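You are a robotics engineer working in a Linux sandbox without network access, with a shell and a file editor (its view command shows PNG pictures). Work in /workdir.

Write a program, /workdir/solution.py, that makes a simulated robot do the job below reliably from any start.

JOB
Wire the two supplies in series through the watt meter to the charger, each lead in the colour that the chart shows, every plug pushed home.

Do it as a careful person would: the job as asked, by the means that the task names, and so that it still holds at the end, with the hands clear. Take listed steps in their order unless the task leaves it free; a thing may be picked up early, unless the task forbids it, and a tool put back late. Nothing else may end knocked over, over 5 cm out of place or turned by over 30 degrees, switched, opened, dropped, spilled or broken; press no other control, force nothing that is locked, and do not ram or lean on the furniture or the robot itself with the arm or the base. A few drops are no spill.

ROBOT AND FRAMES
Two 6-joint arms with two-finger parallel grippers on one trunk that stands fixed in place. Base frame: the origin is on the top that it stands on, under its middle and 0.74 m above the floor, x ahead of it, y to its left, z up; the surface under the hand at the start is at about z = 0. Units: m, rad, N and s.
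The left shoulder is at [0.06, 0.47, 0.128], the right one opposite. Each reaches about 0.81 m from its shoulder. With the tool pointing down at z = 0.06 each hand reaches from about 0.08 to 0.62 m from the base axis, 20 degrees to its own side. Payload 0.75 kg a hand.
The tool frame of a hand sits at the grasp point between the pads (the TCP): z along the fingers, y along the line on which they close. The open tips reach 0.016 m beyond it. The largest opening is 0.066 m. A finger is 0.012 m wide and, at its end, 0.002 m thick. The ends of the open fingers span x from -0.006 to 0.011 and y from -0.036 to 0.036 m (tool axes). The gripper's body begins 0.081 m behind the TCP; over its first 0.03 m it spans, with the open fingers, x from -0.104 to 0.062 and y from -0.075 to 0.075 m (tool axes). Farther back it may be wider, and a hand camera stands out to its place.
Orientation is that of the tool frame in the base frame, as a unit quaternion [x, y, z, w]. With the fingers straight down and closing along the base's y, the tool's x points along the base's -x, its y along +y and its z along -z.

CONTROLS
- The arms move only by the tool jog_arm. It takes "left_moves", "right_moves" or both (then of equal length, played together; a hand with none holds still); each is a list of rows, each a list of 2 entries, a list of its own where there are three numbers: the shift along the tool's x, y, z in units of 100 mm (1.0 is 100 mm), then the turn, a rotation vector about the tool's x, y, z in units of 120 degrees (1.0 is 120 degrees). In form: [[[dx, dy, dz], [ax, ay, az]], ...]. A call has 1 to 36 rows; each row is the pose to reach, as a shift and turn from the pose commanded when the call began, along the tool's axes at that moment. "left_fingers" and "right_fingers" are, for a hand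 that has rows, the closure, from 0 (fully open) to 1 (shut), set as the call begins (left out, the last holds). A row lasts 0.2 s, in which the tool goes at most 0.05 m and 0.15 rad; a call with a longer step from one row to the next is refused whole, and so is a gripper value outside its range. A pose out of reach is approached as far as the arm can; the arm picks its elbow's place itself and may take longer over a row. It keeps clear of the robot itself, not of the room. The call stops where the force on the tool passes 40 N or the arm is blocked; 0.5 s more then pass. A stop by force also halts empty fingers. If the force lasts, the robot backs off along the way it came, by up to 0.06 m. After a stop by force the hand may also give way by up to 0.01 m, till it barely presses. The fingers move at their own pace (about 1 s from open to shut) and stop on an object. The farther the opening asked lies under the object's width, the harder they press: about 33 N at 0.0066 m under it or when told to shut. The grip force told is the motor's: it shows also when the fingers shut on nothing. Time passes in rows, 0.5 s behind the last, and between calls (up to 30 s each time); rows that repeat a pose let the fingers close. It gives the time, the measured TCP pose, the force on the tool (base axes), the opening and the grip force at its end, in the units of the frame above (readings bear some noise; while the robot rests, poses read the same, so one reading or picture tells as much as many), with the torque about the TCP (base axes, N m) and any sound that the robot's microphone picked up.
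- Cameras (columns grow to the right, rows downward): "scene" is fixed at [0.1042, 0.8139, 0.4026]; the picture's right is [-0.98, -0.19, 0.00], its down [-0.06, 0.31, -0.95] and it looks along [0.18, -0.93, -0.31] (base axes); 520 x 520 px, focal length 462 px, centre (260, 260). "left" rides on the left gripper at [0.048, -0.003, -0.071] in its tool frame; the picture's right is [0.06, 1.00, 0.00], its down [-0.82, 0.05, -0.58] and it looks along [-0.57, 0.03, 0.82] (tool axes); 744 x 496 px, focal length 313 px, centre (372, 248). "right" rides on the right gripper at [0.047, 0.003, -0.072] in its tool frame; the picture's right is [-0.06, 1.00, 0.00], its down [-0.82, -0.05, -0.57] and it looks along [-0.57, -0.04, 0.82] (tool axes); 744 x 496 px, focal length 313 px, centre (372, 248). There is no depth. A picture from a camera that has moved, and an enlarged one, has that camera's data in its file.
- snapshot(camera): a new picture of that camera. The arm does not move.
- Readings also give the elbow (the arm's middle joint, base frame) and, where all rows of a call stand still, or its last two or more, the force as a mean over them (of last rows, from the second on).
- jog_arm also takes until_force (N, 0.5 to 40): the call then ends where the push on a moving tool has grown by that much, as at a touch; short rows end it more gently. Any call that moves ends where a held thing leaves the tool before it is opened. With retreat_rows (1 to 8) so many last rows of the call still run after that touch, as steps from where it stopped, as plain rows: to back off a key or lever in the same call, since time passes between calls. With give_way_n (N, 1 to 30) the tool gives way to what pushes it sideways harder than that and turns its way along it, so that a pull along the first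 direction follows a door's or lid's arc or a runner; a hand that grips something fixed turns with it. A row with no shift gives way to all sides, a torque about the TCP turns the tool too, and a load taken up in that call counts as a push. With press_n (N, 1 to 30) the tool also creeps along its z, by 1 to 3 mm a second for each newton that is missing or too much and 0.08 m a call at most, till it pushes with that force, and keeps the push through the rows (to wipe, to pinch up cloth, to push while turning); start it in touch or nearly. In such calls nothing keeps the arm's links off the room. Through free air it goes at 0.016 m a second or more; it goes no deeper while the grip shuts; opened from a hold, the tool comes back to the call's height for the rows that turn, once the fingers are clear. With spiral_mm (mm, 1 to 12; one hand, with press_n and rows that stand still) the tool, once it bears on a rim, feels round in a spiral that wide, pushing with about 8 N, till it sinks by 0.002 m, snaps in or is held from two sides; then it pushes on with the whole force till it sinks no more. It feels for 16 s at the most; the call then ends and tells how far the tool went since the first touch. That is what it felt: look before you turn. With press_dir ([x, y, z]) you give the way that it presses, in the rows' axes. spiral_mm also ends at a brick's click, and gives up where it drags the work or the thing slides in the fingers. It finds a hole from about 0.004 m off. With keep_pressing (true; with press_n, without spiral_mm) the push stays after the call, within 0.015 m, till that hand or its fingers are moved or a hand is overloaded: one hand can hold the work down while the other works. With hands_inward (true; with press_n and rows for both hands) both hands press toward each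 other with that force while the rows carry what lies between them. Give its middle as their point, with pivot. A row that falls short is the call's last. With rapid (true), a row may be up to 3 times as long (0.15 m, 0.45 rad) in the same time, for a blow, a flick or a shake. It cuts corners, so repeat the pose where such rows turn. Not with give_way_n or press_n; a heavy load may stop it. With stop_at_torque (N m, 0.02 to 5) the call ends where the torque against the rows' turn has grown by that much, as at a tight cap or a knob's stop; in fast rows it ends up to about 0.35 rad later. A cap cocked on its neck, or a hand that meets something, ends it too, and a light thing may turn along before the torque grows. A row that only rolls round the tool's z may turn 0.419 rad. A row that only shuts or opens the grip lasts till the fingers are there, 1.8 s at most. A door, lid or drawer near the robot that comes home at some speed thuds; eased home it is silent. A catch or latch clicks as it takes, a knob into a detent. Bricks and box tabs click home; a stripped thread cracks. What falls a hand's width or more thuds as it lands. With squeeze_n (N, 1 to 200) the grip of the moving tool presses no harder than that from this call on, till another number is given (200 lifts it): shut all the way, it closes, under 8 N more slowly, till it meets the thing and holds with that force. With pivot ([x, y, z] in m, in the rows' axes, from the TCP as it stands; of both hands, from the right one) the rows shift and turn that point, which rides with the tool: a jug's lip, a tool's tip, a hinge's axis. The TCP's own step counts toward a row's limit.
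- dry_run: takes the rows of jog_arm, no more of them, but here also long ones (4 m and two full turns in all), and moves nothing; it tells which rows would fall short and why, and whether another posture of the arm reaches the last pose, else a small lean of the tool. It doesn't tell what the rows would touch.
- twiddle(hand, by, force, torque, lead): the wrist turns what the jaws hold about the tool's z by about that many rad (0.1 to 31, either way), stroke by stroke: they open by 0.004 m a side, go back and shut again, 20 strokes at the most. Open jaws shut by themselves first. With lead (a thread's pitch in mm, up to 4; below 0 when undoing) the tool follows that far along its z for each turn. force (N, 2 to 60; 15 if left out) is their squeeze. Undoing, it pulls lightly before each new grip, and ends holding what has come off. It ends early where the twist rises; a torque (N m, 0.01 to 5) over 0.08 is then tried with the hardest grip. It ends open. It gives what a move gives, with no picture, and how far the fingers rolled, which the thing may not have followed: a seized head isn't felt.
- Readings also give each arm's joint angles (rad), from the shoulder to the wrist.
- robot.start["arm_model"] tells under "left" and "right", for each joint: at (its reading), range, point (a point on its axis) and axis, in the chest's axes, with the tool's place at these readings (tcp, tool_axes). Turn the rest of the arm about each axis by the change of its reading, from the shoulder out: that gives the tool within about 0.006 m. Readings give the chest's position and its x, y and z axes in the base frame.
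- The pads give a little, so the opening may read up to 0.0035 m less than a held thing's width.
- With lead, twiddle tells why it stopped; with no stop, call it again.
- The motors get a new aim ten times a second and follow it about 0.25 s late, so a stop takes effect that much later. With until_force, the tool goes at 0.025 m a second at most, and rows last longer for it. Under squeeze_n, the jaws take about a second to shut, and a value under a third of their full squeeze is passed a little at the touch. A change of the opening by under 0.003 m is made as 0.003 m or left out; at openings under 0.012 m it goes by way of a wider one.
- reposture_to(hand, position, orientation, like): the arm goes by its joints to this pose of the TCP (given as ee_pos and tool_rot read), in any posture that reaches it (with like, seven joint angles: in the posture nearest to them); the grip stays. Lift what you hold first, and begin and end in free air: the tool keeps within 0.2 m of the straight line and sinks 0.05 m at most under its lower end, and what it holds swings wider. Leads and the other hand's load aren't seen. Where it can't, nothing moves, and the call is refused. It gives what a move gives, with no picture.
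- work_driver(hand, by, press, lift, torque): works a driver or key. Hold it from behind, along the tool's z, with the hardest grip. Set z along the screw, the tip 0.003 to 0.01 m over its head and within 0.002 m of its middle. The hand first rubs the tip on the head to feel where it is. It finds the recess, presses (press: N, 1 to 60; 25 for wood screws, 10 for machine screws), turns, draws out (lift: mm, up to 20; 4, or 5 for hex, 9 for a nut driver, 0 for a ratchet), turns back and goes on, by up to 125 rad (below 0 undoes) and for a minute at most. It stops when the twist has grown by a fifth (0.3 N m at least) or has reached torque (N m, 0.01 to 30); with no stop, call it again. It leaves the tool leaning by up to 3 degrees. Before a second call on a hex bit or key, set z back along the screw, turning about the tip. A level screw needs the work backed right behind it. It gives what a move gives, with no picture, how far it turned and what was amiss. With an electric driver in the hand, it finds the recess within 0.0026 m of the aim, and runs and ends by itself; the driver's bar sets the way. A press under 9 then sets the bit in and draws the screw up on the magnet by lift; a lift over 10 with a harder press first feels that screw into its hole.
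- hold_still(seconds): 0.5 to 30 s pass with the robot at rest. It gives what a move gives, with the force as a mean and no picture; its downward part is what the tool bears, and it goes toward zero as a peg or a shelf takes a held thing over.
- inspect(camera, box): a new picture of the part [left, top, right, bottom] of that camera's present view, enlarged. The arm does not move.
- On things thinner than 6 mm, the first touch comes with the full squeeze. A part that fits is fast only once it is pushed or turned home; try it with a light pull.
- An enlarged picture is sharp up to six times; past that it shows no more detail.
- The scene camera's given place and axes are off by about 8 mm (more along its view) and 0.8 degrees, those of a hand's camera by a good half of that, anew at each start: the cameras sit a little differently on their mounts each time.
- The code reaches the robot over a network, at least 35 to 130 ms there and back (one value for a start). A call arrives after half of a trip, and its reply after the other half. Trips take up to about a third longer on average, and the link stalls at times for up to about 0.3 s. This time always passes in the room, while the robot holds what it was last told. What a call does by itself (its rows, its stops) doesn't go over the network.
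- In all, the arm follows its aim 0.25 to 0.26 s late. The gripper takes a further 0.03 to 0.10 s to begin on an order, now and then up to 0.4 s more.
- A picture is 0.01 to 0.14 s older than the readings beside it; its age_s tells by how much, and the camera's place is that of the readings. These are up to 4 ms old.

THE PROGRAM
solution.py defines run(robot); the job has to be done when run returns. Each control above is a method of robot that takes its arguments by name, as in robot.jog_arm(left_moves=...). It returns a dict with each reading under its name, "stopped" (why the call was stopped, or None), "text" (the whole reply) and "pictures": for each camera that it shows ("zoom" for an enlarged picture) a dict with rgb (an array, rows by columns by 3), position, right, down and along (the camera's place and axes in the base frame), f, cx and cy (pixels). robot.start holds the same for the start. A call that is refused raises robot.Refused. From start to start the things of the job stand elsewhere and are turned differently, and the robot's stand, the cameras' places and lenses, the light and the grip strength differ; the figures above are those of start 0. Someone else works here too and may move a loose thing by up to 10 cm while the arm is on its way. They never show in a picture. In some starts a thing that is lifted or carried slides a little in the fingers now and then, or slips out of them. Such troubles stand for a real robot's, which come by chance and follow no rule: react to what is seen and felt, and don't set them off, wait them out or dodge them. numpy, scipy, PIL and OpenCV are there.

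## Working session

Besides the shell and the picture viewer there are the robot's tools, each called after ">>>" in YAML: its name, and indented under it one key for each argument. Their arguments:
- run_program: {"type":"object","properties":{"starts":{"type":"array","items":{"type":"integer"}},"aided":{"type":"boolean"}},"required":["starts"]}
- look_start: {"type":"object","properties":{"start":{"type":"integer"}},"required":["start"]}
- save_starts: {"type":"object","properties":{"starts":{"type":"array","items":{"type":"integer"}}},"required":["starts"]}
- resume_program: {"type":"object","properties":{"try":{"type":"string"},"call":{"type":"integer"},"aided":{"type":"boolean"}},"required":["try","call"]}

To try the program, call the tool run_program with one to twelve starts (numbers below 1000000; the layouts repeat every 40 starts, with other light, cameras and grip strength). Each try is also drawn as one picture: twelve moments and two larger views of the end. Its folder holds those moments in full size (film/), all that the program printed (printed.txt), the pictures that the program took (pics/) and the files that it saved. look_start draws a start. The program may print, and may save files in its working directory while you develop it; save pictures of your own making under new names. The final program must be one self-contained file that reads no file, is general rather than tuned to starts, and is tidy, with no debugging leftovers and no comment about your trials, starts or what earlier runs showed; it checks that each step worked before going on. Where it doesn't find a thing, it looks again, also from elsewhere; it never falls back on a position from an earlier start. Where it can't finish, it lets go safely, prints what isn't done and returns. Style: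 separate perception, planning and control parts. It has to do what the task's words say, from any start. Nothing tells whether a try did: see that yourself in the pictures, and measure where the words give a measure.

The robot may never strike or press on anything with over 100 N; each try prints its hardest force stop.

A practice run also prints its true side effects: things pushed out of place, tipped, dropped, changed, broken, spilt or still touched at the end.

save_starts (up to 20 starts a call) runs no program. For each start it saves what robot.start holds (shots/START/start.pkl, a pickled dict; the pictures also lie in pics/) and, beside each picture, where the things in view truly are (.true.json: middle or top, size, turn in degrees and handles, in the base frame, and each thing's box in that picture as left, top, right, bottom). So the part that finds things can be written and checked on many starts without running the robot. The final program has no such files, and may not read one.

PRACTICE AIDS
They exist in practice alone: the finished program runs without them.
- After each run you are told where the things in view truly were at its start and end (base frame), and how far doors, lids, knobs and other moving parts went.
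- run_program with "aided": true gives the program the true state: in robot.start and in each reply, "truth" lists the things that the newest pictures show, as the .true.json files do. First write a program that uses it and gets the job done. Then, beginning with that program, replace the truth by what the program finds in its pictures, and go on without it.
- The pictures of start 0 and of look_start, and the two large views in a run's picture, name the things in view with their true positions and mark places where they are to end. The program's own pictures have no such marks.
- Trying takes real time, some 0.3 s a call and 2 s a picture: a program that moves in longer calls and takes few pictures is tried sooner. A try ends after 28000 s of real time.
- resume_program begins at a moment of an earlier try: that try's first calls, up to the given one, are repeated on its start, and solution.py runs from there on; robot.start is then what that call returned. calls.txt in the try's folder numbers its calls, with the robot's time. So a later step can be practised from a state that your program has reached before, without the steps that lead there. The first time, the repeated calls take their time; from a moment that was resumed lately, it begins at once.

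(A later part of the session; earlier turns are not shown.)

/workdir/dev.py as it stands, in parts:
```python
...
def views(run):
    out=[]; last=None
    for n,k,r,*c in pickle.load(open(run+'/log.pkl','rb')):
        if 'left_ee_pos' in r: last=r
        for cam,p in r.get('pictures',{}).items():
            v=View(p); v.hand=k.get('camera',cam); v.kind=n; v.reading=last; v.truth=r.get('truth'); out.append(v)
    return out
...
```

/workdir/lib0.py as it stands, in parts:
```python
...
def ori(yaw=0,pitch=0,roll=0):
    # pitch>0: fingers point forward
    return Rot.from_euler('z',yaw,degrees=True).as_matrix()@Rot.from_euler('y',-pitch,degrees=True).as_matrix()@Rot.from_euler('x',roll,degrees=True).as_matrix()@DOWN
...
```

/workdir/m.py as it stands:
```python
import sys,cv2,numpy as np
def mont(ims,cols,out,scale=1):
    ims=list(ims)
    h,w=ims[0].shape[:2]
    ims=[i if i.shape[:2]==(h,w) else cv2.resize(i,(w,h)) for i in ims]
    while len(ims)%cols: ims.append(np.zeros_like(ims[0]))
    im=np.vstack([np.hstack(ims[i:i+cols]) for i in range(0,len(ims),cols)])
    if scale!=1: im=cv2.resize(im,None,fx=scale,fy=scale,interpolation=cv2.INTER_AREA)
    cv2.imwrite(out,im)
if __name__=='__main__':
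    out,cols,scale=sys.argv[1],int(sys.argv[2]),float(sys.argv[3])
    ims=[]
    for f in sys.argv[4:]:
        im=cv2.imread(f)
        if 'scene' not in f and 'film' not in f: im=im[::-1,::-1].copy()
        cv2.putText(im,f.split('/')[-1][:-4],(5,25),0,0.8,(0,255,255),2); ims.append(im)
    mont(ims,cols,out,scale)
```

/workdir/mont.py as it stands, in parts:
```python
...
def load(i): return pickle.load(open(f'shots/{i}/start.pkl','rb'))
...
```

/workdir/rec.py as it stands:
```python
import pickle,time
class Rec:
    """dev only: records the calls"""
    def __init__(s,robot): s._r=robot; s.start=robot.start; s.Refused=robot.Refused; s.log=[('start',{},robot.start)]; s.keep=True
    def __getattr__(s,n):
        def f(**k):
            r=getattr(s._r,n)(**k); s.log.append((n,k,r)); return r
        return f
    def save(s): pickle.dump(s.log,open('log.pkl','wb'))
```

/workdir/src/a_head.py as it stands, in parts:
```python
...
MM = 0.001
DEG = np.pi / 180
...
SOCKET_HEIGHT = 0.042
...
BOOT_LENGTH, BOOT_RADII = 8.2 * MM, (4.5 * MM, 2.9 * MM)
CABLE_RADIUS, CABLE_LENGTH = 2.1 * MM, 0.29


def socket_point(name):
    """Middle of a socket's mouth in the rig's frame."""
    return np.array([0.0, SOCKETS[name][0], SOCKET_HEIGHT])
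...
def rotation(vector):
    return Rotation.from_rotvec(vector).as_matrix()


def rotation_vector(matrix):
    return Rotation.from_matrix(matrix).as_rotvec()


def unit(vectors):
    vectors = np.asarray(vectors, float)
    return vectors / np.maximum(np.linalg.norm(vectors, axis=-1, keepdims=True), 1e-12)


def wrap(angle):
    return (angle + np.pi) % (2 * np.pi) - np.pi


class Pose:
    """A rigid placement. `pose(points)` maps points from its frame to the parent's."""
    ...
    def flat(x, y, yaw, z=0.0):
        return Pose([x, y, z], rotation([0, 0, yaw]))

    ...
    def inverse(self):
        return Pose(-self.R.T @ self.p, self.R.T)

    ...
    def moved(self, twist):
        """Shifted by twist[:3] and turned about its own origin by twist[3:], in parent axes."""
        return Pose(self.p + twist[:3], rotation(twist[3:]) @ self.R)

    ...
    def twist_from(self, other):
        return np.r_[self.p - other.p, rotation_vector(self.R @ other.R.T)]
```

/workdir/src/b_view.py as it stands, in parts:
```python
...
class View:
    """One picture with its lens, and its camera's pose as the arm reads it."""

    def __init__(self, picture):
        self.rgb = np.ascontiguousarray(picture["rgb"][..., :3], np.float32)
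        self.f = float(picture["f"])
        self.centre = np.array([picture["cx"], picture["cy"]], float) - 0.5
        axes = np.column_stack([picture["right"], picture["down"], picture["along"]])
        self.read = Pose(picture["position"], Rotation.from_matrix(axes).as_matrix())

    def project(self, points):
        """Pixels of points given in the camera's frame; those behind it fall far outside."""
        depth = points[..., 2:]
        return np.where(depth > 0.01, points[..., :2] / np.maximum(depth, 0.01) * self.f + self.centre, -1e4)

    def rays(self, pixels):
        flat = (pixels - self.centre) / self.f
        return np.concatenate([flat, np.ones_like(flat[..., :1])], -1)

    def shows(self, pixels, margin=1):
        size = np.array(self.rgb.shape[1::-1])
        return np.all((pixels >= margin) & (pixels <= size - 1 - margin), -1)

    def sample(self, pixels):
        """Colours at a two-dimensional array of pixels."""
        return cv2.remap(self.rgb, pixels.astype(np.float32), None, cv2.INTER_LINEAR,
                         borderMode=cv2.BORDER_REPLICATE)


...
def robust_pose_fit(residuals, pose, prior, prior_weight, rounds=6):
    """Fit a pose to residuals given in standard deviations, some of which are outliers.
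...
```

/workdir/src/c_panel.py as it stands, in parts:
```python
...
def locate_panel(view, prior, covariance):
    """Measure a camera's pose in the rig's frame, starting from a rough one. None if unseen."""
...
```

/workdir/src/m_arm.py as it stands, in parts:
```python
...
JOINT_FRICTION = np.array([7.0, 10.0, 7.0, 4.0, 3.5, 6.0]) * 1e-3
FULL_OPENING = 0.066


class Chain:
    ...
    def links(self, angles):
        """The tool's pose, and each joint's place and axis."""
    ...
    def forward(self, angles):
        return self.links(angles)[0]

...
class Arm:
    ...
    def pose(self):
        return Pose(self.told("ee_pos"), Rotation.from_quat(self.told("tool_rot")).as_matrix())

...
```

View /workdir/tmp/a.png

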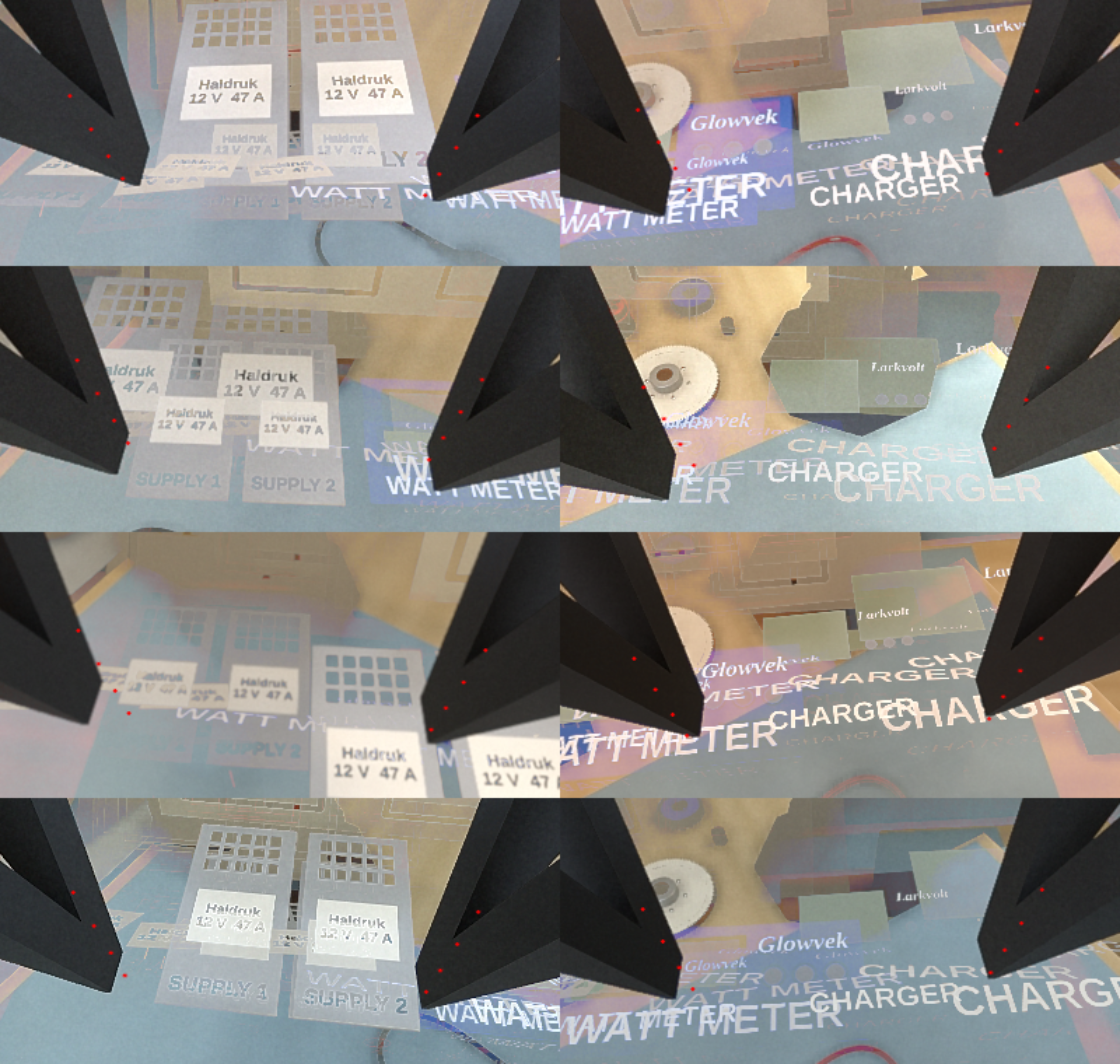

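```bash
cd /workdir && cat > src/e_fingers.py <<'EOF'


# ======================================================================================
# Perception: the hand's own fingers
# ======================================================================================

def fingertip_pixel(brightness, expected, outward):
    """The corner of a dark finger's outline that sticks out farthest along `outward`."""
    half = 55
    corner = np.round(expected).astype(int) - half
    window = cv2.GaussianBlur(brightness[corner[1]:corner[1] + 2 * half, corner[0]:corner[0] + 2 * half], (0, 0), 0.8)
    window = cv2.resize(window, None, fx=4, fy=4, interpolation=cv2.INTER_CUBIC)
    root = np.round((half - outward * half * 0.9) * 4).astype(int)
    finger, behind = np.percentile(window, [8, 75])
    labels, _ = ndimage.label(ndimage.binary_opening(window < 0.55 * finger + 0.45 * behind, iterations=5))
    near_root = labels[max(root[1] - 90, 0):root[1] + 90, max(root[0] - 90, 0):root[0] + 90]
    if behind < finger + 25 or not near_root.any():
        return None
    pixels = np.argwhere(labels == np.bincount(near_root[near_root > 0]).argmax())[:, ::-1]
    pixel = (pixels[(pixels @ outward).argmax()] + 0.5) / 4 - 0.5
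    return corner + pixel + 0.7 * outward if np.abs(pixel - half).max() < half - 3 else None


def measure_mount(views, mount):
    """The camera's true pose in the tool's frame, from pictures with the fingers wide open.

    The fingers are what stays dark in all of them. None if their tips don't stand out.
    """
    view = views[0]
    brightness = np.max([other.rgb.max(2) for other in views], 0)
    corners = FINGERTIP + np.array([[0, -1, 0], [0, 1, 0]]) * FULL_OPENING / 2
    expected = view.project(mount.inverse(corners))
    inward = unit(expected.mean(0) - expected)
    ahead = unit(expected.mean(0) - view.project(mount.inverse(FINGERTIP - [0.01, 0, 0])))
    pixels = [fingertip_pixel(brightness, pixel, unit(way + 1.3 * ahead)) for pixel, way in zip(expected, inward)]
    if any(pixel is None for pixel in pixels):
        return None
    weight = np.diag(1 / np.r_[[6 * MM] * 3, [0.5 * DEG] * 3] ** 2)
    measured, _, agreed = robust_pose_fit(
        lambda pose: (view.project(pose.inverse(corners)) - pixels).ravel() / 0.7, mount, mount, weight, rounds=12)
    return measured if agreed.min() > 0.3 and np.linalg.norm(measured.p - mount.p) < 0.022 else None
EOF
python3 - <<'EOF'
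s=open('/workdir/src/a_head.py').read()
s=s.replace('''CABLE_RADIUS, CABLE_LENGTH = 2.1 * MM, 0.29
''','''CABLE_RADIUS, CABLE_LENGTH = 2.1 * MM, 0.29

FULL_OPENING = 0.066
FINGERTIP = np.array([0.006, 0.0, 0.016])  # The shut fingers' corner nearest the camera, in the tool's frame.
''')
open('/workdir/src/a_head.py','w').write(s)
s=open('/workdir/src/m_arm.py').read().replace('FULL_OPENING = 0.066\n','')
open('/workdir/src/m_arm.py','w').write(s)
EOF
cat > t8.py <<'EOF'
from dev import *
def toolp(r,h): return Pose(r[h+'_ee_pos'],Rotation.from_quat(r[h+'_tool_rot']).as_matrix())
S=np.r_[[1000]*3,[1/DEG]*3]; T=[]
for k in range(40):
    st=pickle.load(open(f'shots/{k}/start.pkl','rb'))
    for h in('left','right'):
        v=View(st['pictures'][h]); m=toolp(st,h).inverse@v.read
        r=measure_mount([v],m)
        if r is not None: T.append(r.twist_from(m)*S)
T=np.array(T); print(len(T),np.median(T,0),T.mean(0),T.std(0)); print(T[:,:3].T.round(0))
for run in sorted(glob.glob('runs/011_*')):
    vs=views(run)
    for h in('left','right'):
        w=[v for v in vs if v.hand==h]; m=toolp(w[0].reading,h).inverse@w[0].read
        print(run[-2:],h,[ (r.twist_from(m)*S).round(1) if r else None for r in (measure_mount(w[:3],m),measure_mount(w,m))])
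EOF
python3 t8.py
```

```text
33 [-3.1  -0.34  0.8  -0.03 -0.02  0.05] [-2.38 -0.77  0.36  0.   -0.02  0.02] [3.38 2.84 5.17 0.13 0.03 0.29]
[[ -1.  -5.  -4.  -4.  -6.  -5.  -3.   1.  -6.  -1.  -8.  -1.  -1.  -3.   1.   0.  -3.   3.  -5.  -3.   0.   4.   1.  -8.  -5.  -8.   4.  -5.  -6.  -3.   3.  -1.   0.]
 [ -1.  -2.  -3.   2.   2.  -2.   4.   2.  -3.  -0.   1.  -0.  -3.   1.   1.   0.   1.   4.   2.  -2.  -7.  -5.  -7.   3.  -0.   2.  -4.  -1.  -6.   0.  -1.  -3.   3.]
 [  5.   5.   8.  -1.   7.  -6.  -1.   1.  -7.   7.  -2.   0.   1.   4.  -2.   1.   3.  -7.  -2.   3.  -8. -14.  -4.   5.   9.   6.  -4.   4.   5.  -1.  -3.   1.  -1.]]
50 left [array([-0. ,  2.7, -2.8, -0.1, -0. ,  0.1]), array([-0. ,  2.7, -2.9, -0.1, -0. ,  0.1])]
50 right [None, array([-8. , -2.2,  5.8, -0. , -0.1,  0.1])]
54 left [array([-7.5, -0. ,  1.1, -0.1, -0.1,  0.2]), array([-7.5, -0.1,  1.1, -0.1, -0.1,  0.3])]
54 right [array([-8.5, -3. ,  3.7, -0.1, -0.1,  0.3]), array([-8.4, -3.1,  3.3, -0.1, -0.1,  0.4])]
61 left [array([-7.1, -3.9,  8.6,  0.1, -0. , -0.1]), array([-7.1, -3.9,  8.6,  0.1, -0. , -0.1])]
61 right [array([ 1.3,  1.3, -3.8, -0.1, -0. ,  0.2]), array([ 1.9,  1.2, -3.9, -0.3,  0. ,  0.6])]
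63 left [None, array([-4.5, -1.6,  1.1, -0. , -0. ,  0.1])]
63 right [array([-3.5, -2.3,  3.6, -0.1, -0. ,  0.3]), array([-3.5, -2.3,  3.6, -0.1, -0. ,  0.4])]
70 left [None, array([-7.4,  1.5, -3.5,  0. , -0.1, -0.1])]
70 right [None, array([-6.6, -3.6, -3.1,  0. , -0.1,  0.1])]
```

```bash
cd /workdir && sed -i 's/FINGERTIP = np.array(\[0.006,/FINGERTIP = np.array([0.0095,/' src/a_head.py && cat > t9.py <<'EOF'
from dev import *
from scipy.optimize import least_squares
class R: pass
cal=pickle.load(open('tmp/cal.pkl','rb')); S=np.r_[[1000]*3,[1/DEG]*3]
def toolp(r,h): return Pose(r[h+'_ee_pos'],Rotation.from_quat(r[h+'_tool_rot']).as_matrix())
D=[]
for (run,h),obs in cal.items():
    L=pickle.load(open(run+'/log.pkl','rb')); r=R(); r.start=L[0][2]; ch=Arm(r,h).chain
    w=[v for v in views(run) if v.hand==h]; m=measure_mount(w,toolp(w[0].reading,h).inverse@w[0].read)
    D.append((run,h,ch,m,obs))
def noise(info,sp,sr):
    N=np.diag(np.r_[[sp]*3,[sr]*3])**2
    return np.linalg.cholesky(np.linalg.inv(np.linalg.inv(info+np.eye(6))+N)).T
def fit(d,use,sq,se,sg):
    run,h,ch,m,obs=d
    def pred(x,o):
        q=o[0]; tool,pts,axes=ch.links(q)
        lever=np.einsum('ij,ij->i',np.cross(tool.p-pts,[0,0,-1]),axes)
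        return Pose(*o[5]).moved(np.r_[x[12:14],0,0,0,x[14]]).inverse@ch.forward(q+x[:6]+x[15]*lever)@Pose(x[6:9],rotation(x[9:12]))@m
    def res(x): return np.r_[np.concatenate([noise(obs[i][4],.0007,.15*DEG)@pred(x,obs[i]).twist_from(Pose(*obs[i][3])) for i in use]),x[:6]/sq,x[6:12]/se,x[12:15]/[.0007,.0007,.3*DEG],x[15]/sg]
    s=least_squares(res,np.zeros(16),x_scale=0.01); x=s.x
    # tcp error at each view
    E=[ (pred(x,o)@m.inverse).twist_from(Pose(*o[3])@m.inverse)*S for o in obs]
    return x,2*s.cost,np.array(E)
for name,sq,se,sg in(('dq',1.5*DEG,np.r_[[.0005]*3,[.5*DEG]*3],1e-6),('dq+e',1.5*DEG,np.r_[[.003]*3,[1.5*DEG]*3],1e-6),('dq+sag',1.5*DEG,np.r_[[.0005]*3,[.5*DEG]*3],.03),('e',.01*DEG,np.r_[[.01]*3,[3*DEG]*3],1e-6)):
    F=[fit(d,range(5),sq,se,sg) for d in D]; G=[fit(d,[0,1],sq,se,sg) for d in D]
    print(name,'chi2',np.array([f[1] for f in F]).round(0),'\n  rms all',np.sqrt(np.mean(np.vstack([f[2][2:] for f in F])**2,0)),'pred from 2 far',np.sqrt(np.mean(np.vstack([f[2][2:] for f in G])**2,0)),np.mean(np.vstack([f[2][2:] for f in G]),0))
    if name in('dq+e','dq+sag'): X=np.array([f[0] for f in F]); print(np.c_[X[:,:6]/DEG,X[:,6:12]*S,X[:,15]/DEG].round(1))
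EOF
python3 t9.py
```

```text
dq chi2 [29. 31. 23. 40. 58. 27. 23. 21. 19. 23.] 
  rms all [0.32 0.55 0.46 0.2  0.27 0.14] pred from 2 far [2.66 1.7  3.26 0.64 0.44 0.31] [2.2  0.03 2.44 0.03 0.08 0.  ]
dq+e chi2 [23. 26. 20. 30. 53. 14. 20. 15. 15. 20.] 
  rms all [0.42 0.6  0.35 0.19 0.27 0.14] pred from 2 far [2.74 1.37 2.95 0.53 0.52 0.26] [ 2.21 -0.16  2.05  0.    0.19 -0.02]
[[ 0.2  0.3 -0.4 -1.6  0.8 -1.5 -1.2 -1.2  0.3 -0.7  0.2  1.5  0. ]
 [-0.1  0.1 -0.6  1.4 -0.2  1.5 -1.1  0.4 -1.3 -0.7  0.5  1.5  0. ]
 [-0.5 -0.4  0.3  2.  -0.9 -0.5 -1.7 -0.1 -1.1  0.   0.3  0.5  0. ]
 [-1.6  0.1 -0.6  1.7  2.5 -1.9 -1.3  1.6  1.6  0.3  0.3 -1.9 -0. ]
 [ 0.9 -0.1 -0.2 -0.8 -1.3  0.7 -1.5 -0.6 -0.9  0.2  0.8 -0.7  0. ]
 [-0.3  0.4  0.   2.1 -1.6  0.2 -0.8 -1.1 -3.6 -0.6  0.8  0.2  0. ]
 [-1.  -0.4  0.7  1.8 -0.6  1.9 -0.1  0.3  0.6 -0.3  0.  -1.9  0. ]
 [ 0.2  0.3 -0.4 -0.4 -0.  -0.1 -1.3  1.3 -0.8 -0.2  0.9 -0.1 -0. ]
 [-0.3 -0.  -0.3  0.6  0.1 -0.3 -1.1 -1.8  0.1 -0.2 -0.1  0.3 -0. ]
 [-0.1 -0.  -0.6 -0.4  0.8 -1.5 -0.9  0.8  0.6 -0.2  0.2 -1.5 -0. ]]
dq+sag chi2 [29. 31. 23. 38. 58. 23. 23. 21. 18. 23.] 
  rms all [0.33 0.55 0.41 0.2  0.26 0.14] pred from 2 far [2.65 1.69 3.33 0.66 0.44 0.31] [ 2.18 -0.01  2.52  0.01  0.08  0.01]
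[[ 0.2  0.5 -0.6 -1.7  0.9 -2.8 -0.3 -0.3  0.1 -0.6  0.2  0.3 -0.1]
 [-0.2 -0.1 -0.8  1.4 -0.3  2.6 -0.2  0.1 -0.1 -0.5  0.5  0.3  0.3]
 [-0.6 -0.5  0.1  1.9 -0.8 -1.1 -0.4 -0.  -0.1  0.   0.3  0.1  0.2]
 [-1.6  0.7 -0.7  1.7  2.5 -3.4 -0.3  0.4  0.2  0.1  0.2 -0.4 -0.6]
 [ 0.8 -0.3 -0.5 -0.8 -1.2  1.1 -0.3 -0.2 -0.1  0.2  0.8 -0.1  0.3]
 [-0.4 -0.5 -0.1  2.1 -1.7  0.2 -0.1 -0.3 -0.4 -0.3  0.7  0.   0.9]
 [-1.  -0.5  0.7  1.9 -0.5  3.4 -0.   0.1  0.1 -0.2  0.  -0.4  0.2]
 [ 0.1  0.4 -0.5 -0.4 -0.  -0.3 -0.3  0.3 -0.1 -0.1  0.8 -0.  -0.2]
 [-0.4  0.4 -0.4  0.6  0.2 -0.7 -0.2 -0.4 -0.  -0.1 -0.   0.1 -0.6]
 [-0.1  0.2 -0.7 -0.4  0.7 -2.7 -0.2  0.2  0.1 -0.2  0.2 -0.3 -0.3]]
e chi2 [136. 124. 182. 326. 179. 260. 183.  29.  27.  39.] 
  rms all [1.65 1.16 1.35 0.55 0.86 0.31] pred from 2 far [3.58 2.33 2.69 0.92 1.07 0.36] [ 1.12 -0.2  -0.27 -0.11  0.48 -0.01]
```

```bash
cd /workdir && sed -i 's/FINGERTIP = np.array(\[0.0095,/FINGERTIP = np.array([0.0105,/' src/a_head.py
python3 - <<'EOF'
import pickle
L=pickle.load(open('/workdir/runs/010_start10/log.pkl','rb'))
for n,k,r in L[1:]:
    if n=='jog_arm': print(len(k.get('left_moves',k.get('right_moves'))),r['time_s'],r['stopped'],[l for l in r['text'].split('\n') if not l.startswith(('left_','right_','chest','time')) and 'joints allow' not in l])
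EOF
```

```text
12 3.0 None []
5 4.3 None ['left hand out of reach, approached as far as the arm can: row 3 (row 3: joint 5 at its end (1 is at the shoulder); short by 0.011 m and 0.017 rad)']
3 5.4 None ['left hand out of reach, approached as far as the arm can: row 1 (row 1: joint 5 at its end (1 is at the shoulder); short by 0.001 m and 0.105 rad)']
3 7.5 None []
13 9.0 None ['left hand out of reach, approached as far as the arm can: row 1 (row 1: joint 5 at its end (1 is at the shoulder); short by 0.004 m and 0.07 rad)']
13 12.4 None []
```

```bash
cd /workdir && python3 - <<'EOF'
s=open('src/b_view.py').read()
s=s.replace('''    """One picture with its lens, and its camera's pose as the arm reads it."""
''','''    """One picture with its lens, and its camera's pose as the arm reads it.

    A hand adds its joint angles, its opening, the camera's mount and the camera's true pose.
    """
''')
open('src/b_view.py','w').write(s)
s=open('src/e_fingers.py').read()
s+='''

def past_fingers(view, points):
    """Which points, given in the camera's frame, are surely not hidden by the fingers."""
    eye, rays = view.mount.p, points @ view.mount.R.T
    depth = np.maximum(rays[..., 2], 1e-6)
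    across = eye[0] + rays[..., 0] * (FINGERTIP[2] - eye[2]) / depth
    share = np.minimum((FINGERTIP[0] + 0.008 - eye[0]) / np.minimum(rays[..., 0], -1e-6), (FINGERTIP[2] - eye[2]) / depth)
    deepest = np.minimum((-0.012 - eye[0]) / np.minimum(rays[..., 0], -1e-6), (FINGERTIP[2] - eye[2]) / depth)
    sideways = np.maximum(*(np.abs(eye[1] + rays[..., 1] * part) for part in (share, deepest)))
    return (across > FINGERTIP[0] + 1.2 * MM) | (sideways < view.opening / 2 - 1 * MM)
'''
open('src/e_fingers.py','w').write(s)
EOF
cat > src/f_calibration.py <<'EOF'


# ======================================================================================
# Perception: where the hands and the rig truly are
# ======================================================================================

JOINT_OFFSETS = np.array([0.8, 0.6, 0.7, 1.8, 1.5, 2.4]) * DEG


class Calibration:
    """A Kalman filter, fed by pictures of the sockets.

    For each arm it holds six joint offsets and a small twist of the tool; then the rig's x, y, yaw.
    """

    def __init__(self, chains):
        self.chains = chains
        self.slots = {side: slice(12 * k, 12 * k + 12) for k, side in enumerate(chains)}
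        spread = np.r_[np.tile(np.r_[JOINT_OFFSETS, [1 * MM] * 3, [0.6 * DEG] * 3], len(chains)), 0, 0, 0]
        self.state, self.covariance = np.zeros(len(spread)), np.diag(spread ** 2)

    @property
    def rig(self):
        return Pose.flat(*self.state[-3:])

    def suppose_rig(self, place, spread):
        """Forget what is known of the rig's (x, y, yaw) and start from this guess."""
        self.state[-3:] = place
        self.covariance[-3:], self.covariance[:, -3:] = 0, 0
        self.loosen_rig(spread)

    def loosen_rig(self, spread):
        self.covariance[-3:, -3:] += np.diag(spread) ** 2

    def tool(self, side, angles, state=None):
        """The true pose of a tool whose motors read these angles."""
        own = (self.state if state is None else state)[self.slots[side]]
        return self.chains[side].forward(angles + own[:6]) @ Pose(own[6:9], rotation(own[9:]))

    def angles(self, side, tool, near):
        """What the motors have to read for the tool to be truly at this pose. None if out of reach."""
        own = self.state[self.slots[side]]
        angles = self.chains[side].inverse(tool @ Pose(own[6:9], rotation(own[9:])).inverse, near + own[:6])
        return None if angles is None else angles - own[:6]

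    def forecast(self, view):
        """A view's camera in the rig's frame, and how its twist depends on the state."""
        def camera(state):
            return Pose.flat(*state[-3:]).inverse @ self.tool(view.side, view.angles, state) @ view.mount

        expected = camera(self.state)
        steps = np.eye(len(self.state)) * 1e-6
        return expected, np.column_stack([camera(self.state + step).twist_from(expected) / 1e-6 for step in steps])

    def locate(self, view):
        """Measure a view's camera against the sockets, without learning from it."""
        expected, slopes = self.forecast(view)
        slack = np.diag([2 * MM] * 3 + [0.5 * DEG] * 3) ** 2
        return locate_panel(view, expected, slopes @ self.covariance @ slopes.T + slack)

    def learn(self, view, fix):
        """Take in a measured camera pose. Its turn about the row of sockets is the least sure."""
        orbit = np.r_[np.cross([0, 1, 0], fix.camera.p - [0, 0, SOCKET_HEIGHT]), 0, 1, 0]
        orbit *= 2.5 * DEG * np.linalg.norm(orbit[:3])
        noise = np.diag([0.8 * MM] * 3 + [0.2 * DEG] * 3) ** 2 + np.outer(orbit, orbit)
        weight = fix.information @ np.linalg.inv(np.eye(6) + noise @ fix.information)
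        before = self.state.copy()
        for _ in range(3):
            expected, slopes = self.forecast(view)
            spread = self.covariance @ slopes.T
            gain = spread @ weight @ np.linalg.inv(np.eye(6) + slopes @ spread @ weight)
            self.state = before + gain @ (fix.camera.twist_from(expected) + slopes @ (self.state - before))
        self.covariance -= gain @ spread.T
        self.covariance = (self.covariance + self.covariance.T) / 2
EOF
python3 - <<'EOF'
s=open('/workdir/src/m_arm.py').read()
a=s.index('class Arm:')
chain=s[s.index('class Chain:'):a]
open('/workdir/src/a_kinematics.py','w').write('\n\n'+chain.rstrip()+'''

    def allows(self, angles, margin=0.05):
        """Whether these angles are clear of the joints' ends and of a stretched elbow."""
        return bool(angles is not None and angles[2] > 0.3
                    and np.all((angles > self.limits[:, 0] + margin) & (angles < self.limits[:, 1] - margin)))
''')
h=open('/workdir/src/a_head.py').read()
h=h.replace('FULL_OPENING = 0.066\n','JOINTS = [0, 1, 3, 4, 5, 6]  # The six joints that turn, among the seven that are read.\nFULL_OPENING = 0.066\n')
h+='''

def hand_axes(yaw, pitch, roll=0.0):
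    """A tool that points down, tipped forward by `pitch` and sideways by `roll`, facing `yaw`."""
    return Rotation.from_euler("ZXY", [yaw, roll, np.pi - pitch]).as_matrix()
'''
open('/workdir/src/a_head.py','w').write(h)
EOF
cat > src/m_arm.py <<'EOF'


# ======================================================================================
# Control: one arm and its hand
# ======================================================================================

JOINT_STIFFNESS = np.array([105.0, 265.0, 225.0, 92.0, 92.0, 10.0])
JOINT_FRICTION = np.array([5.5, 9.5, 7.5, 3.5, 3.5, 5.0]) * 1e-3


class Setback(Exception):
    """A step didn't work; the job goes on with a new look at the bench."""


class Arm:
    """Moves one arm. Poses and angles are those that its motors read.

    Each joint trails its command by a droop plus a friction band. Both are learnt as the arm
    moves and are commanded on top.
    """

    def __init__(self, robot, side, chain):
        self.robot, self.side, self.chain, self.reading = robot, side, chain, robot.start
        self.command = self.pose
        self.lag = np.column_stack([np.zeros(6), JOINT_FRICTION])
        self.lag_covariance = np.array([np.diag([4e-3, 0.3 * band]) ** 2 for band in JOINT_FRICTION])

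    def told(self, name):
        return self.reading[f"{self.side}_{name}"]

    @property
    def pose(self):
        return Pose(self.told("ee_pos"), Rotation.from_quat(self.told("tool_rot")).as_matrix())

    @property
    def angles(self):
        return self.angles_at(self.pose)

    def angles_at(self, pose):
        counted = np.array(self.told("joint angles"))[JOINTS]
        exact = self.chain.inverse(pose, counted)
        return counted if exact is None else exact

    def jog(self, poses, opening=None, **options):
        """Play commanded poses as rows. False if the robot stopped short of the last."""
        for first in range(0, len(poses), 36):
            batch = poses[first:first + 36]
            steps = [self.command.inverse @ pose for pose in batch]
            options[f"{self.side}_moves"] = [
                [(step.p / 0.1).tolist(), (rotation_vector(step.R) / (120 * DEG)).tolist()] for step in steps]
            if opening is not None:
                options[f"{self.side}_fingers"] = float(np.clip(1 - opening / FULL_OPENING, 0, 1))
            self.reading = self.robot.jog_arm(**options)
            astray = np.linalg.norm(self.pose.p - batch[-1].p) > 0.045
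            if self.reading["stopped"] or "short by" in self.reading["text"] or astray:
                self.command = self.pose
                return False
            self.command = batch[-1]
        return True

    def grip(self, opening):
        self.jog([self.command] * 3, opening)

    def line(self, start, end, speed):
        """Joint angles, one set a row, that take the tool along a straight line."""
        first, last = self.chain.forward(start), self.chain.forward(end)
        turn = max(np.linalg.norm(last.twist_from(first)[3:]), abs((end - start)[5] - (end - start)[0]))
        count = int(max(1, np.ceil(np.linalg.norm(last.p - first.p) / speed), np.ceil(turn / 0.125)))
        rows = []
        for share in np.arange(1, count + 1) / count:
            blend = start + (end - start) * share
            straight = self.chain.inverse(Pose(first.p + (last.p - first.p) * share, self.chain.forward(blend).R), blend)
            rows.append(straight if self.chain.allows(straight, 0.03) else blend)
        return rows

    def follow(self, rows, opening=None, **options):
        """Command rows of joint angles, splitting any step that is too long for one row."""
        poses = [self.command]
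        for pose in map(self.chain.forward, rows):
            start, twist = poses[-1], pose.twist_from(poses[-1])
            count = int(max(np.linalg.norm(twist[:3]) / 0.048, np.linalg.norm(twist[3:]) / 0.144)) + 1
            poses += [start.moved(twist * k / count) for k in range(1, count + 1)]
        return self.jog(poses[1:], opening, **options)

    def move(self, stops, speed, opening=None, learn=True):
        """Go through a list of joint angles along straight lines. False if it fell short."""
        rows = [self.angles]
        for stop in stops:
            rows += self.line(rows[-1], stop, speed)
        droop, band = self.lag.T
        ways, pushed = np.zeros(6), []
        for before, after in zip(rows, rows[1:]):
            ways = np.where(np.abs(after - before) > min(1.5e-3, 0.03 / len(rows)), np.sign(after - before), ways)
            pushed.append(after + droop + band * ways)
        if not self.follow(pushed + [pushed[-1]] * 2 + [rows[-1] + droop], opening):
            return False
        if learn:
            self.learn_lag(pushed[-1] - self.angles, ways, rows[-1] - rows[0])
        return True

    def learn_lag(self, lags, ways, travel):
        """One Kalman step for each joint's droop and friction band."""
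        for joint, (lag, covariance) in enumerate(zip(self.lag, self.lag_covariance)):
            covariance += np.diag([0.006, 0.001]) ** 2 * min(np.abs(travel).max(), 0.5) + np.eye(2) * 2e-4 ** 2
            if ways[joint]:
                row = np.array([1.0, ways[joint]])
                gain = covariance @ row / (row @ covariance @ row + 1.5e-3 ** 2)
                lag += gain * np.clip(lags[joint] - row @ lag, -0.012, 0.012)
                covariance -= np.outer(gain, row @ covariance)
            lag[1] = np.clip(lag[1], 0.0, 2.5 * JOINT_FRICTION[joint])

    def feel_in(self, direction, force, width):
        """Press along a direction of the base frame, feeling round for a hole. True at a snap."""
        self.jog([self.command] * 10, press_n=force, spiral_mm=width / MM,
                 press_dir=(self.command.R.T @ direction).tolist())
        self.command = self.pose
        return any(sound in str(self.reading.get("heard")) for sound in ("snap", "click"))


class Hand:
    """An arm with its fingers and camera. Poses are true ones, as far as the calibration knows."""

    def __init__(self, robot, side, calibration):
        self.robot, self.side, self.calibration = robot, side, calibration
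        self.sign = 1 if side == "left" else -1
        self.arm = Arm(robot, side, calibration.chains[side])
        self.mount = self.told_mount = self.arm.pose.inverse @ View(robot.start["pictures"][side]).read
        self.home = self.arm.angles

    @property
    def pose(self):
        return self.calibration.tool(self.side, self.arm.angles)

    @property
    def opening(self):
        return self.arm.told("opening")

    def posture(self, pose):
        """Joint angles that put the tool at a pose. None if it is out of reach."""
        seed = self.home.copy()
        seed[5] += self.sign * (pose @ Pose(R=hand_axes(0, 0))).yaw
        angles = self.calibration.angles(self.side, pose, seed)
        if angles is not None:
            angles[5] = wrap(angles[5])
        return angles if self.arm.chain.allows(angles) else None

    def go(self, *poses, speed=0.04, opening=None, learn=True):
        """Move through poses; the last has to be reached."""
        stops = [self.posture(pose) for pose in poses]
        if stops[-1] is None:
            raise Setback(f"a pose is out of the {self.side} arm's reach")
        if not self.arm.move([stop for stop in stops if stop is not None], speed, opening, learn):
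            raise Setback(f"the {self.side} arm was stopped")

    def behind_camera(self, place, axes):
        """The tool's pose, with these axes, that has the camera at this place."""
        return Pose(place - axes @ self.told_mount.p, axes)

    def look(self, point=None, radius=0.0):
        """A picture; with a point, enlarged to what lies within `radius` of it."""
        if point is None:
            picture = self.robot.snapshot(camera=self.side)["pictures"][self.side]
        else:
            whole = View(self.robot.start["pictures"][self.side])
            seen = (self.pose @ self.mount).inverse(point)
            size = np.array(whole.rgb.shape[1::-1])
            half = size / 2 * min(radius * whole.f / seen[2] / (size[1] / 2), 1.0)
            middle = np.clip(whole.project(seen), half, size - half)
            box = np.round(np.r_[middle - half, middle + half]).astype(int).tolist()
            picture = self.robot.inspect(camera=self.side, box=box)["pictures"]["zoom"]
        view = View(picture)
        view.side, view.opening = self.side, self.opening
        view.angles = self.arm.angles_at(view.read @ self.told_mount.inverse)
        return self.placed(view)

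    def placed(self, view):
        """The view with its camera's true pose by the present calibration."""
        view.mount = self.mount
        view.camera = self.calibration.tool(self.side, view.angles) @ self.mount
        return view
EOF
cat > src/p_job.py <<'EOF'


# ======================================================================================
# Control: the job
# ======================================================================================

STATION = np.array([0.24, 0.18, 0.42])  # Where the left camera looks down from; the right one opposite.


class Job:
    def __init__(self, robot):
        start = robot.start
        chest = Pose(start["chest position"], np.array(start["chest axes"]).T)
        self.calibration = Calibration({side: Chain(start["arm_model"][side], chest) for side in ("left", "right")})
        self.hands = [Hand(robot, side, self.calibration) for side in ("left", "right")]

    def park(self, hand):
        hand.go(Pose([0.24, hand.sign * 0.33, 0.30], hand_axes(0, 0)), speed=0.046, opening=FULL_OPENING)

    def overhead(self, hand, place):
        """Two pictures from one place, with the hand turned round between them."""
        views = []
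        yaws = [0.0, -hand.sign * 179 * DEG]
        for yaw in sorted(yaws, key=lambda yaw: abs(wrap(yaw + np.pi - hand.pose.yaw))):
            hand.go(hand.behind_camera(place, hand_axes(yaw, 0)), speed=0.046, opening=FULL_OPENING)
            views.append(hand.look())
        return views

    def search_rig(self, view):
        """Look for the row of sockets at any distance. True if it was found."""
        fixes = []
        for distance in np.arange(0.26, 0.50, 0.03):
            self.calibration.suppose_rig([distance, 0.03, 0.0], [0.015, 0.1, 4 * DEG])
            fix = self.calibration.locate(view)
            if fix:
                fixes.append((sum(fix.support.values()), distance, fix))
        support, distance, fix = max(fixes, key=lambda entry: entry[0], default=(0, 0, None))
        if support < 3.5:
            return False
        self.calibration.suppose_rig([distance, 0.03, 0.0], [0.05, 0.2, 10 * DEG])
        self.calibration.learn(view, fix)
        return True

    def calibrate(self):
        self.park(self.hands[1])
        found = False
        for hand in self.hands:
            views = self.overhead(hand, STATION * [1, hand.sign, 1])
            for place, yaw in (([0.13, 0.18, 0.2], -10), ([0.14, 0.03, 0.2], 5)):
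                hand.go(hand.behind_camera(np.multiply(place, [1, hand.sign, 1]), hand_axes(hand.sign * yaw * DEG, 38 * DEG)))
                views.append(hand.look())
            hand.mount = measure_mount(views + [View(hand.robot.start["pictures"][hand.side])], hand.told_mount)
            print(hand.side, "mount", hand.mount.twist_from(hand.told_mount)[:3] * 1000)
            for view in views[2:]:
                hand.placed(view)
                if not found:
                    found = self.search_rig(view)
                else:
                    fix = self.calibration.locate(view)
                    self.calibration.learn(view, fix)
                print(self.calibration.state[-3:] * [1000, 1000, 1 / DEG])
            rig = self.calibration.rig
            for y in (0.04, 0.18):
                hand.go(Pose([rig.p[0] - 0.05, hand.sign * y, 0.095], hand_axes(rig.yaw, 22 * DEG)))
                view = hand.look()
                fix = self.calibration.locate(view)
                print("near miss", fix.camera.twist_from(self.calibration.forecast(view)[0]) * np.r_[[1000] * 3, [1 / DEG] * 3], len(fix.support))
                self.calibration.learn(view, fix)
            self.park(hand)
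EOF
cat > solution.py <<'EOF'
import sys; sys.path.insert(0,'/workdir')
from dev import *
from rec import Rec
def run(robot):
    robot=Rec(robot)
    job=Job(robot)
    try:
        job.calibrate()
    finally:
        robot.save(); pickle.dump((job.calibration.state,{h.side:(h.mount.p,h.mount.R) for h in job.hands}),open('cal.pkl','wb'))
EOF
python3 -c "
from dev import *
from lib0 import ori
print(hand_axes(.3,.2)-ori(.3/DEG,.2/DEG), (Pose(R=hand_axes(.3,.2))@Pose(R=hand_axes(0,0))).yaw, Pose(R=hand_axes(.3,.2)).yaw)"
```

```text
[[ 0.  0.  0.]
 [ 0.  0.  0.]
 [-0.  0.  0.]] 0.29999999999999993 -2.8415926535897933
```

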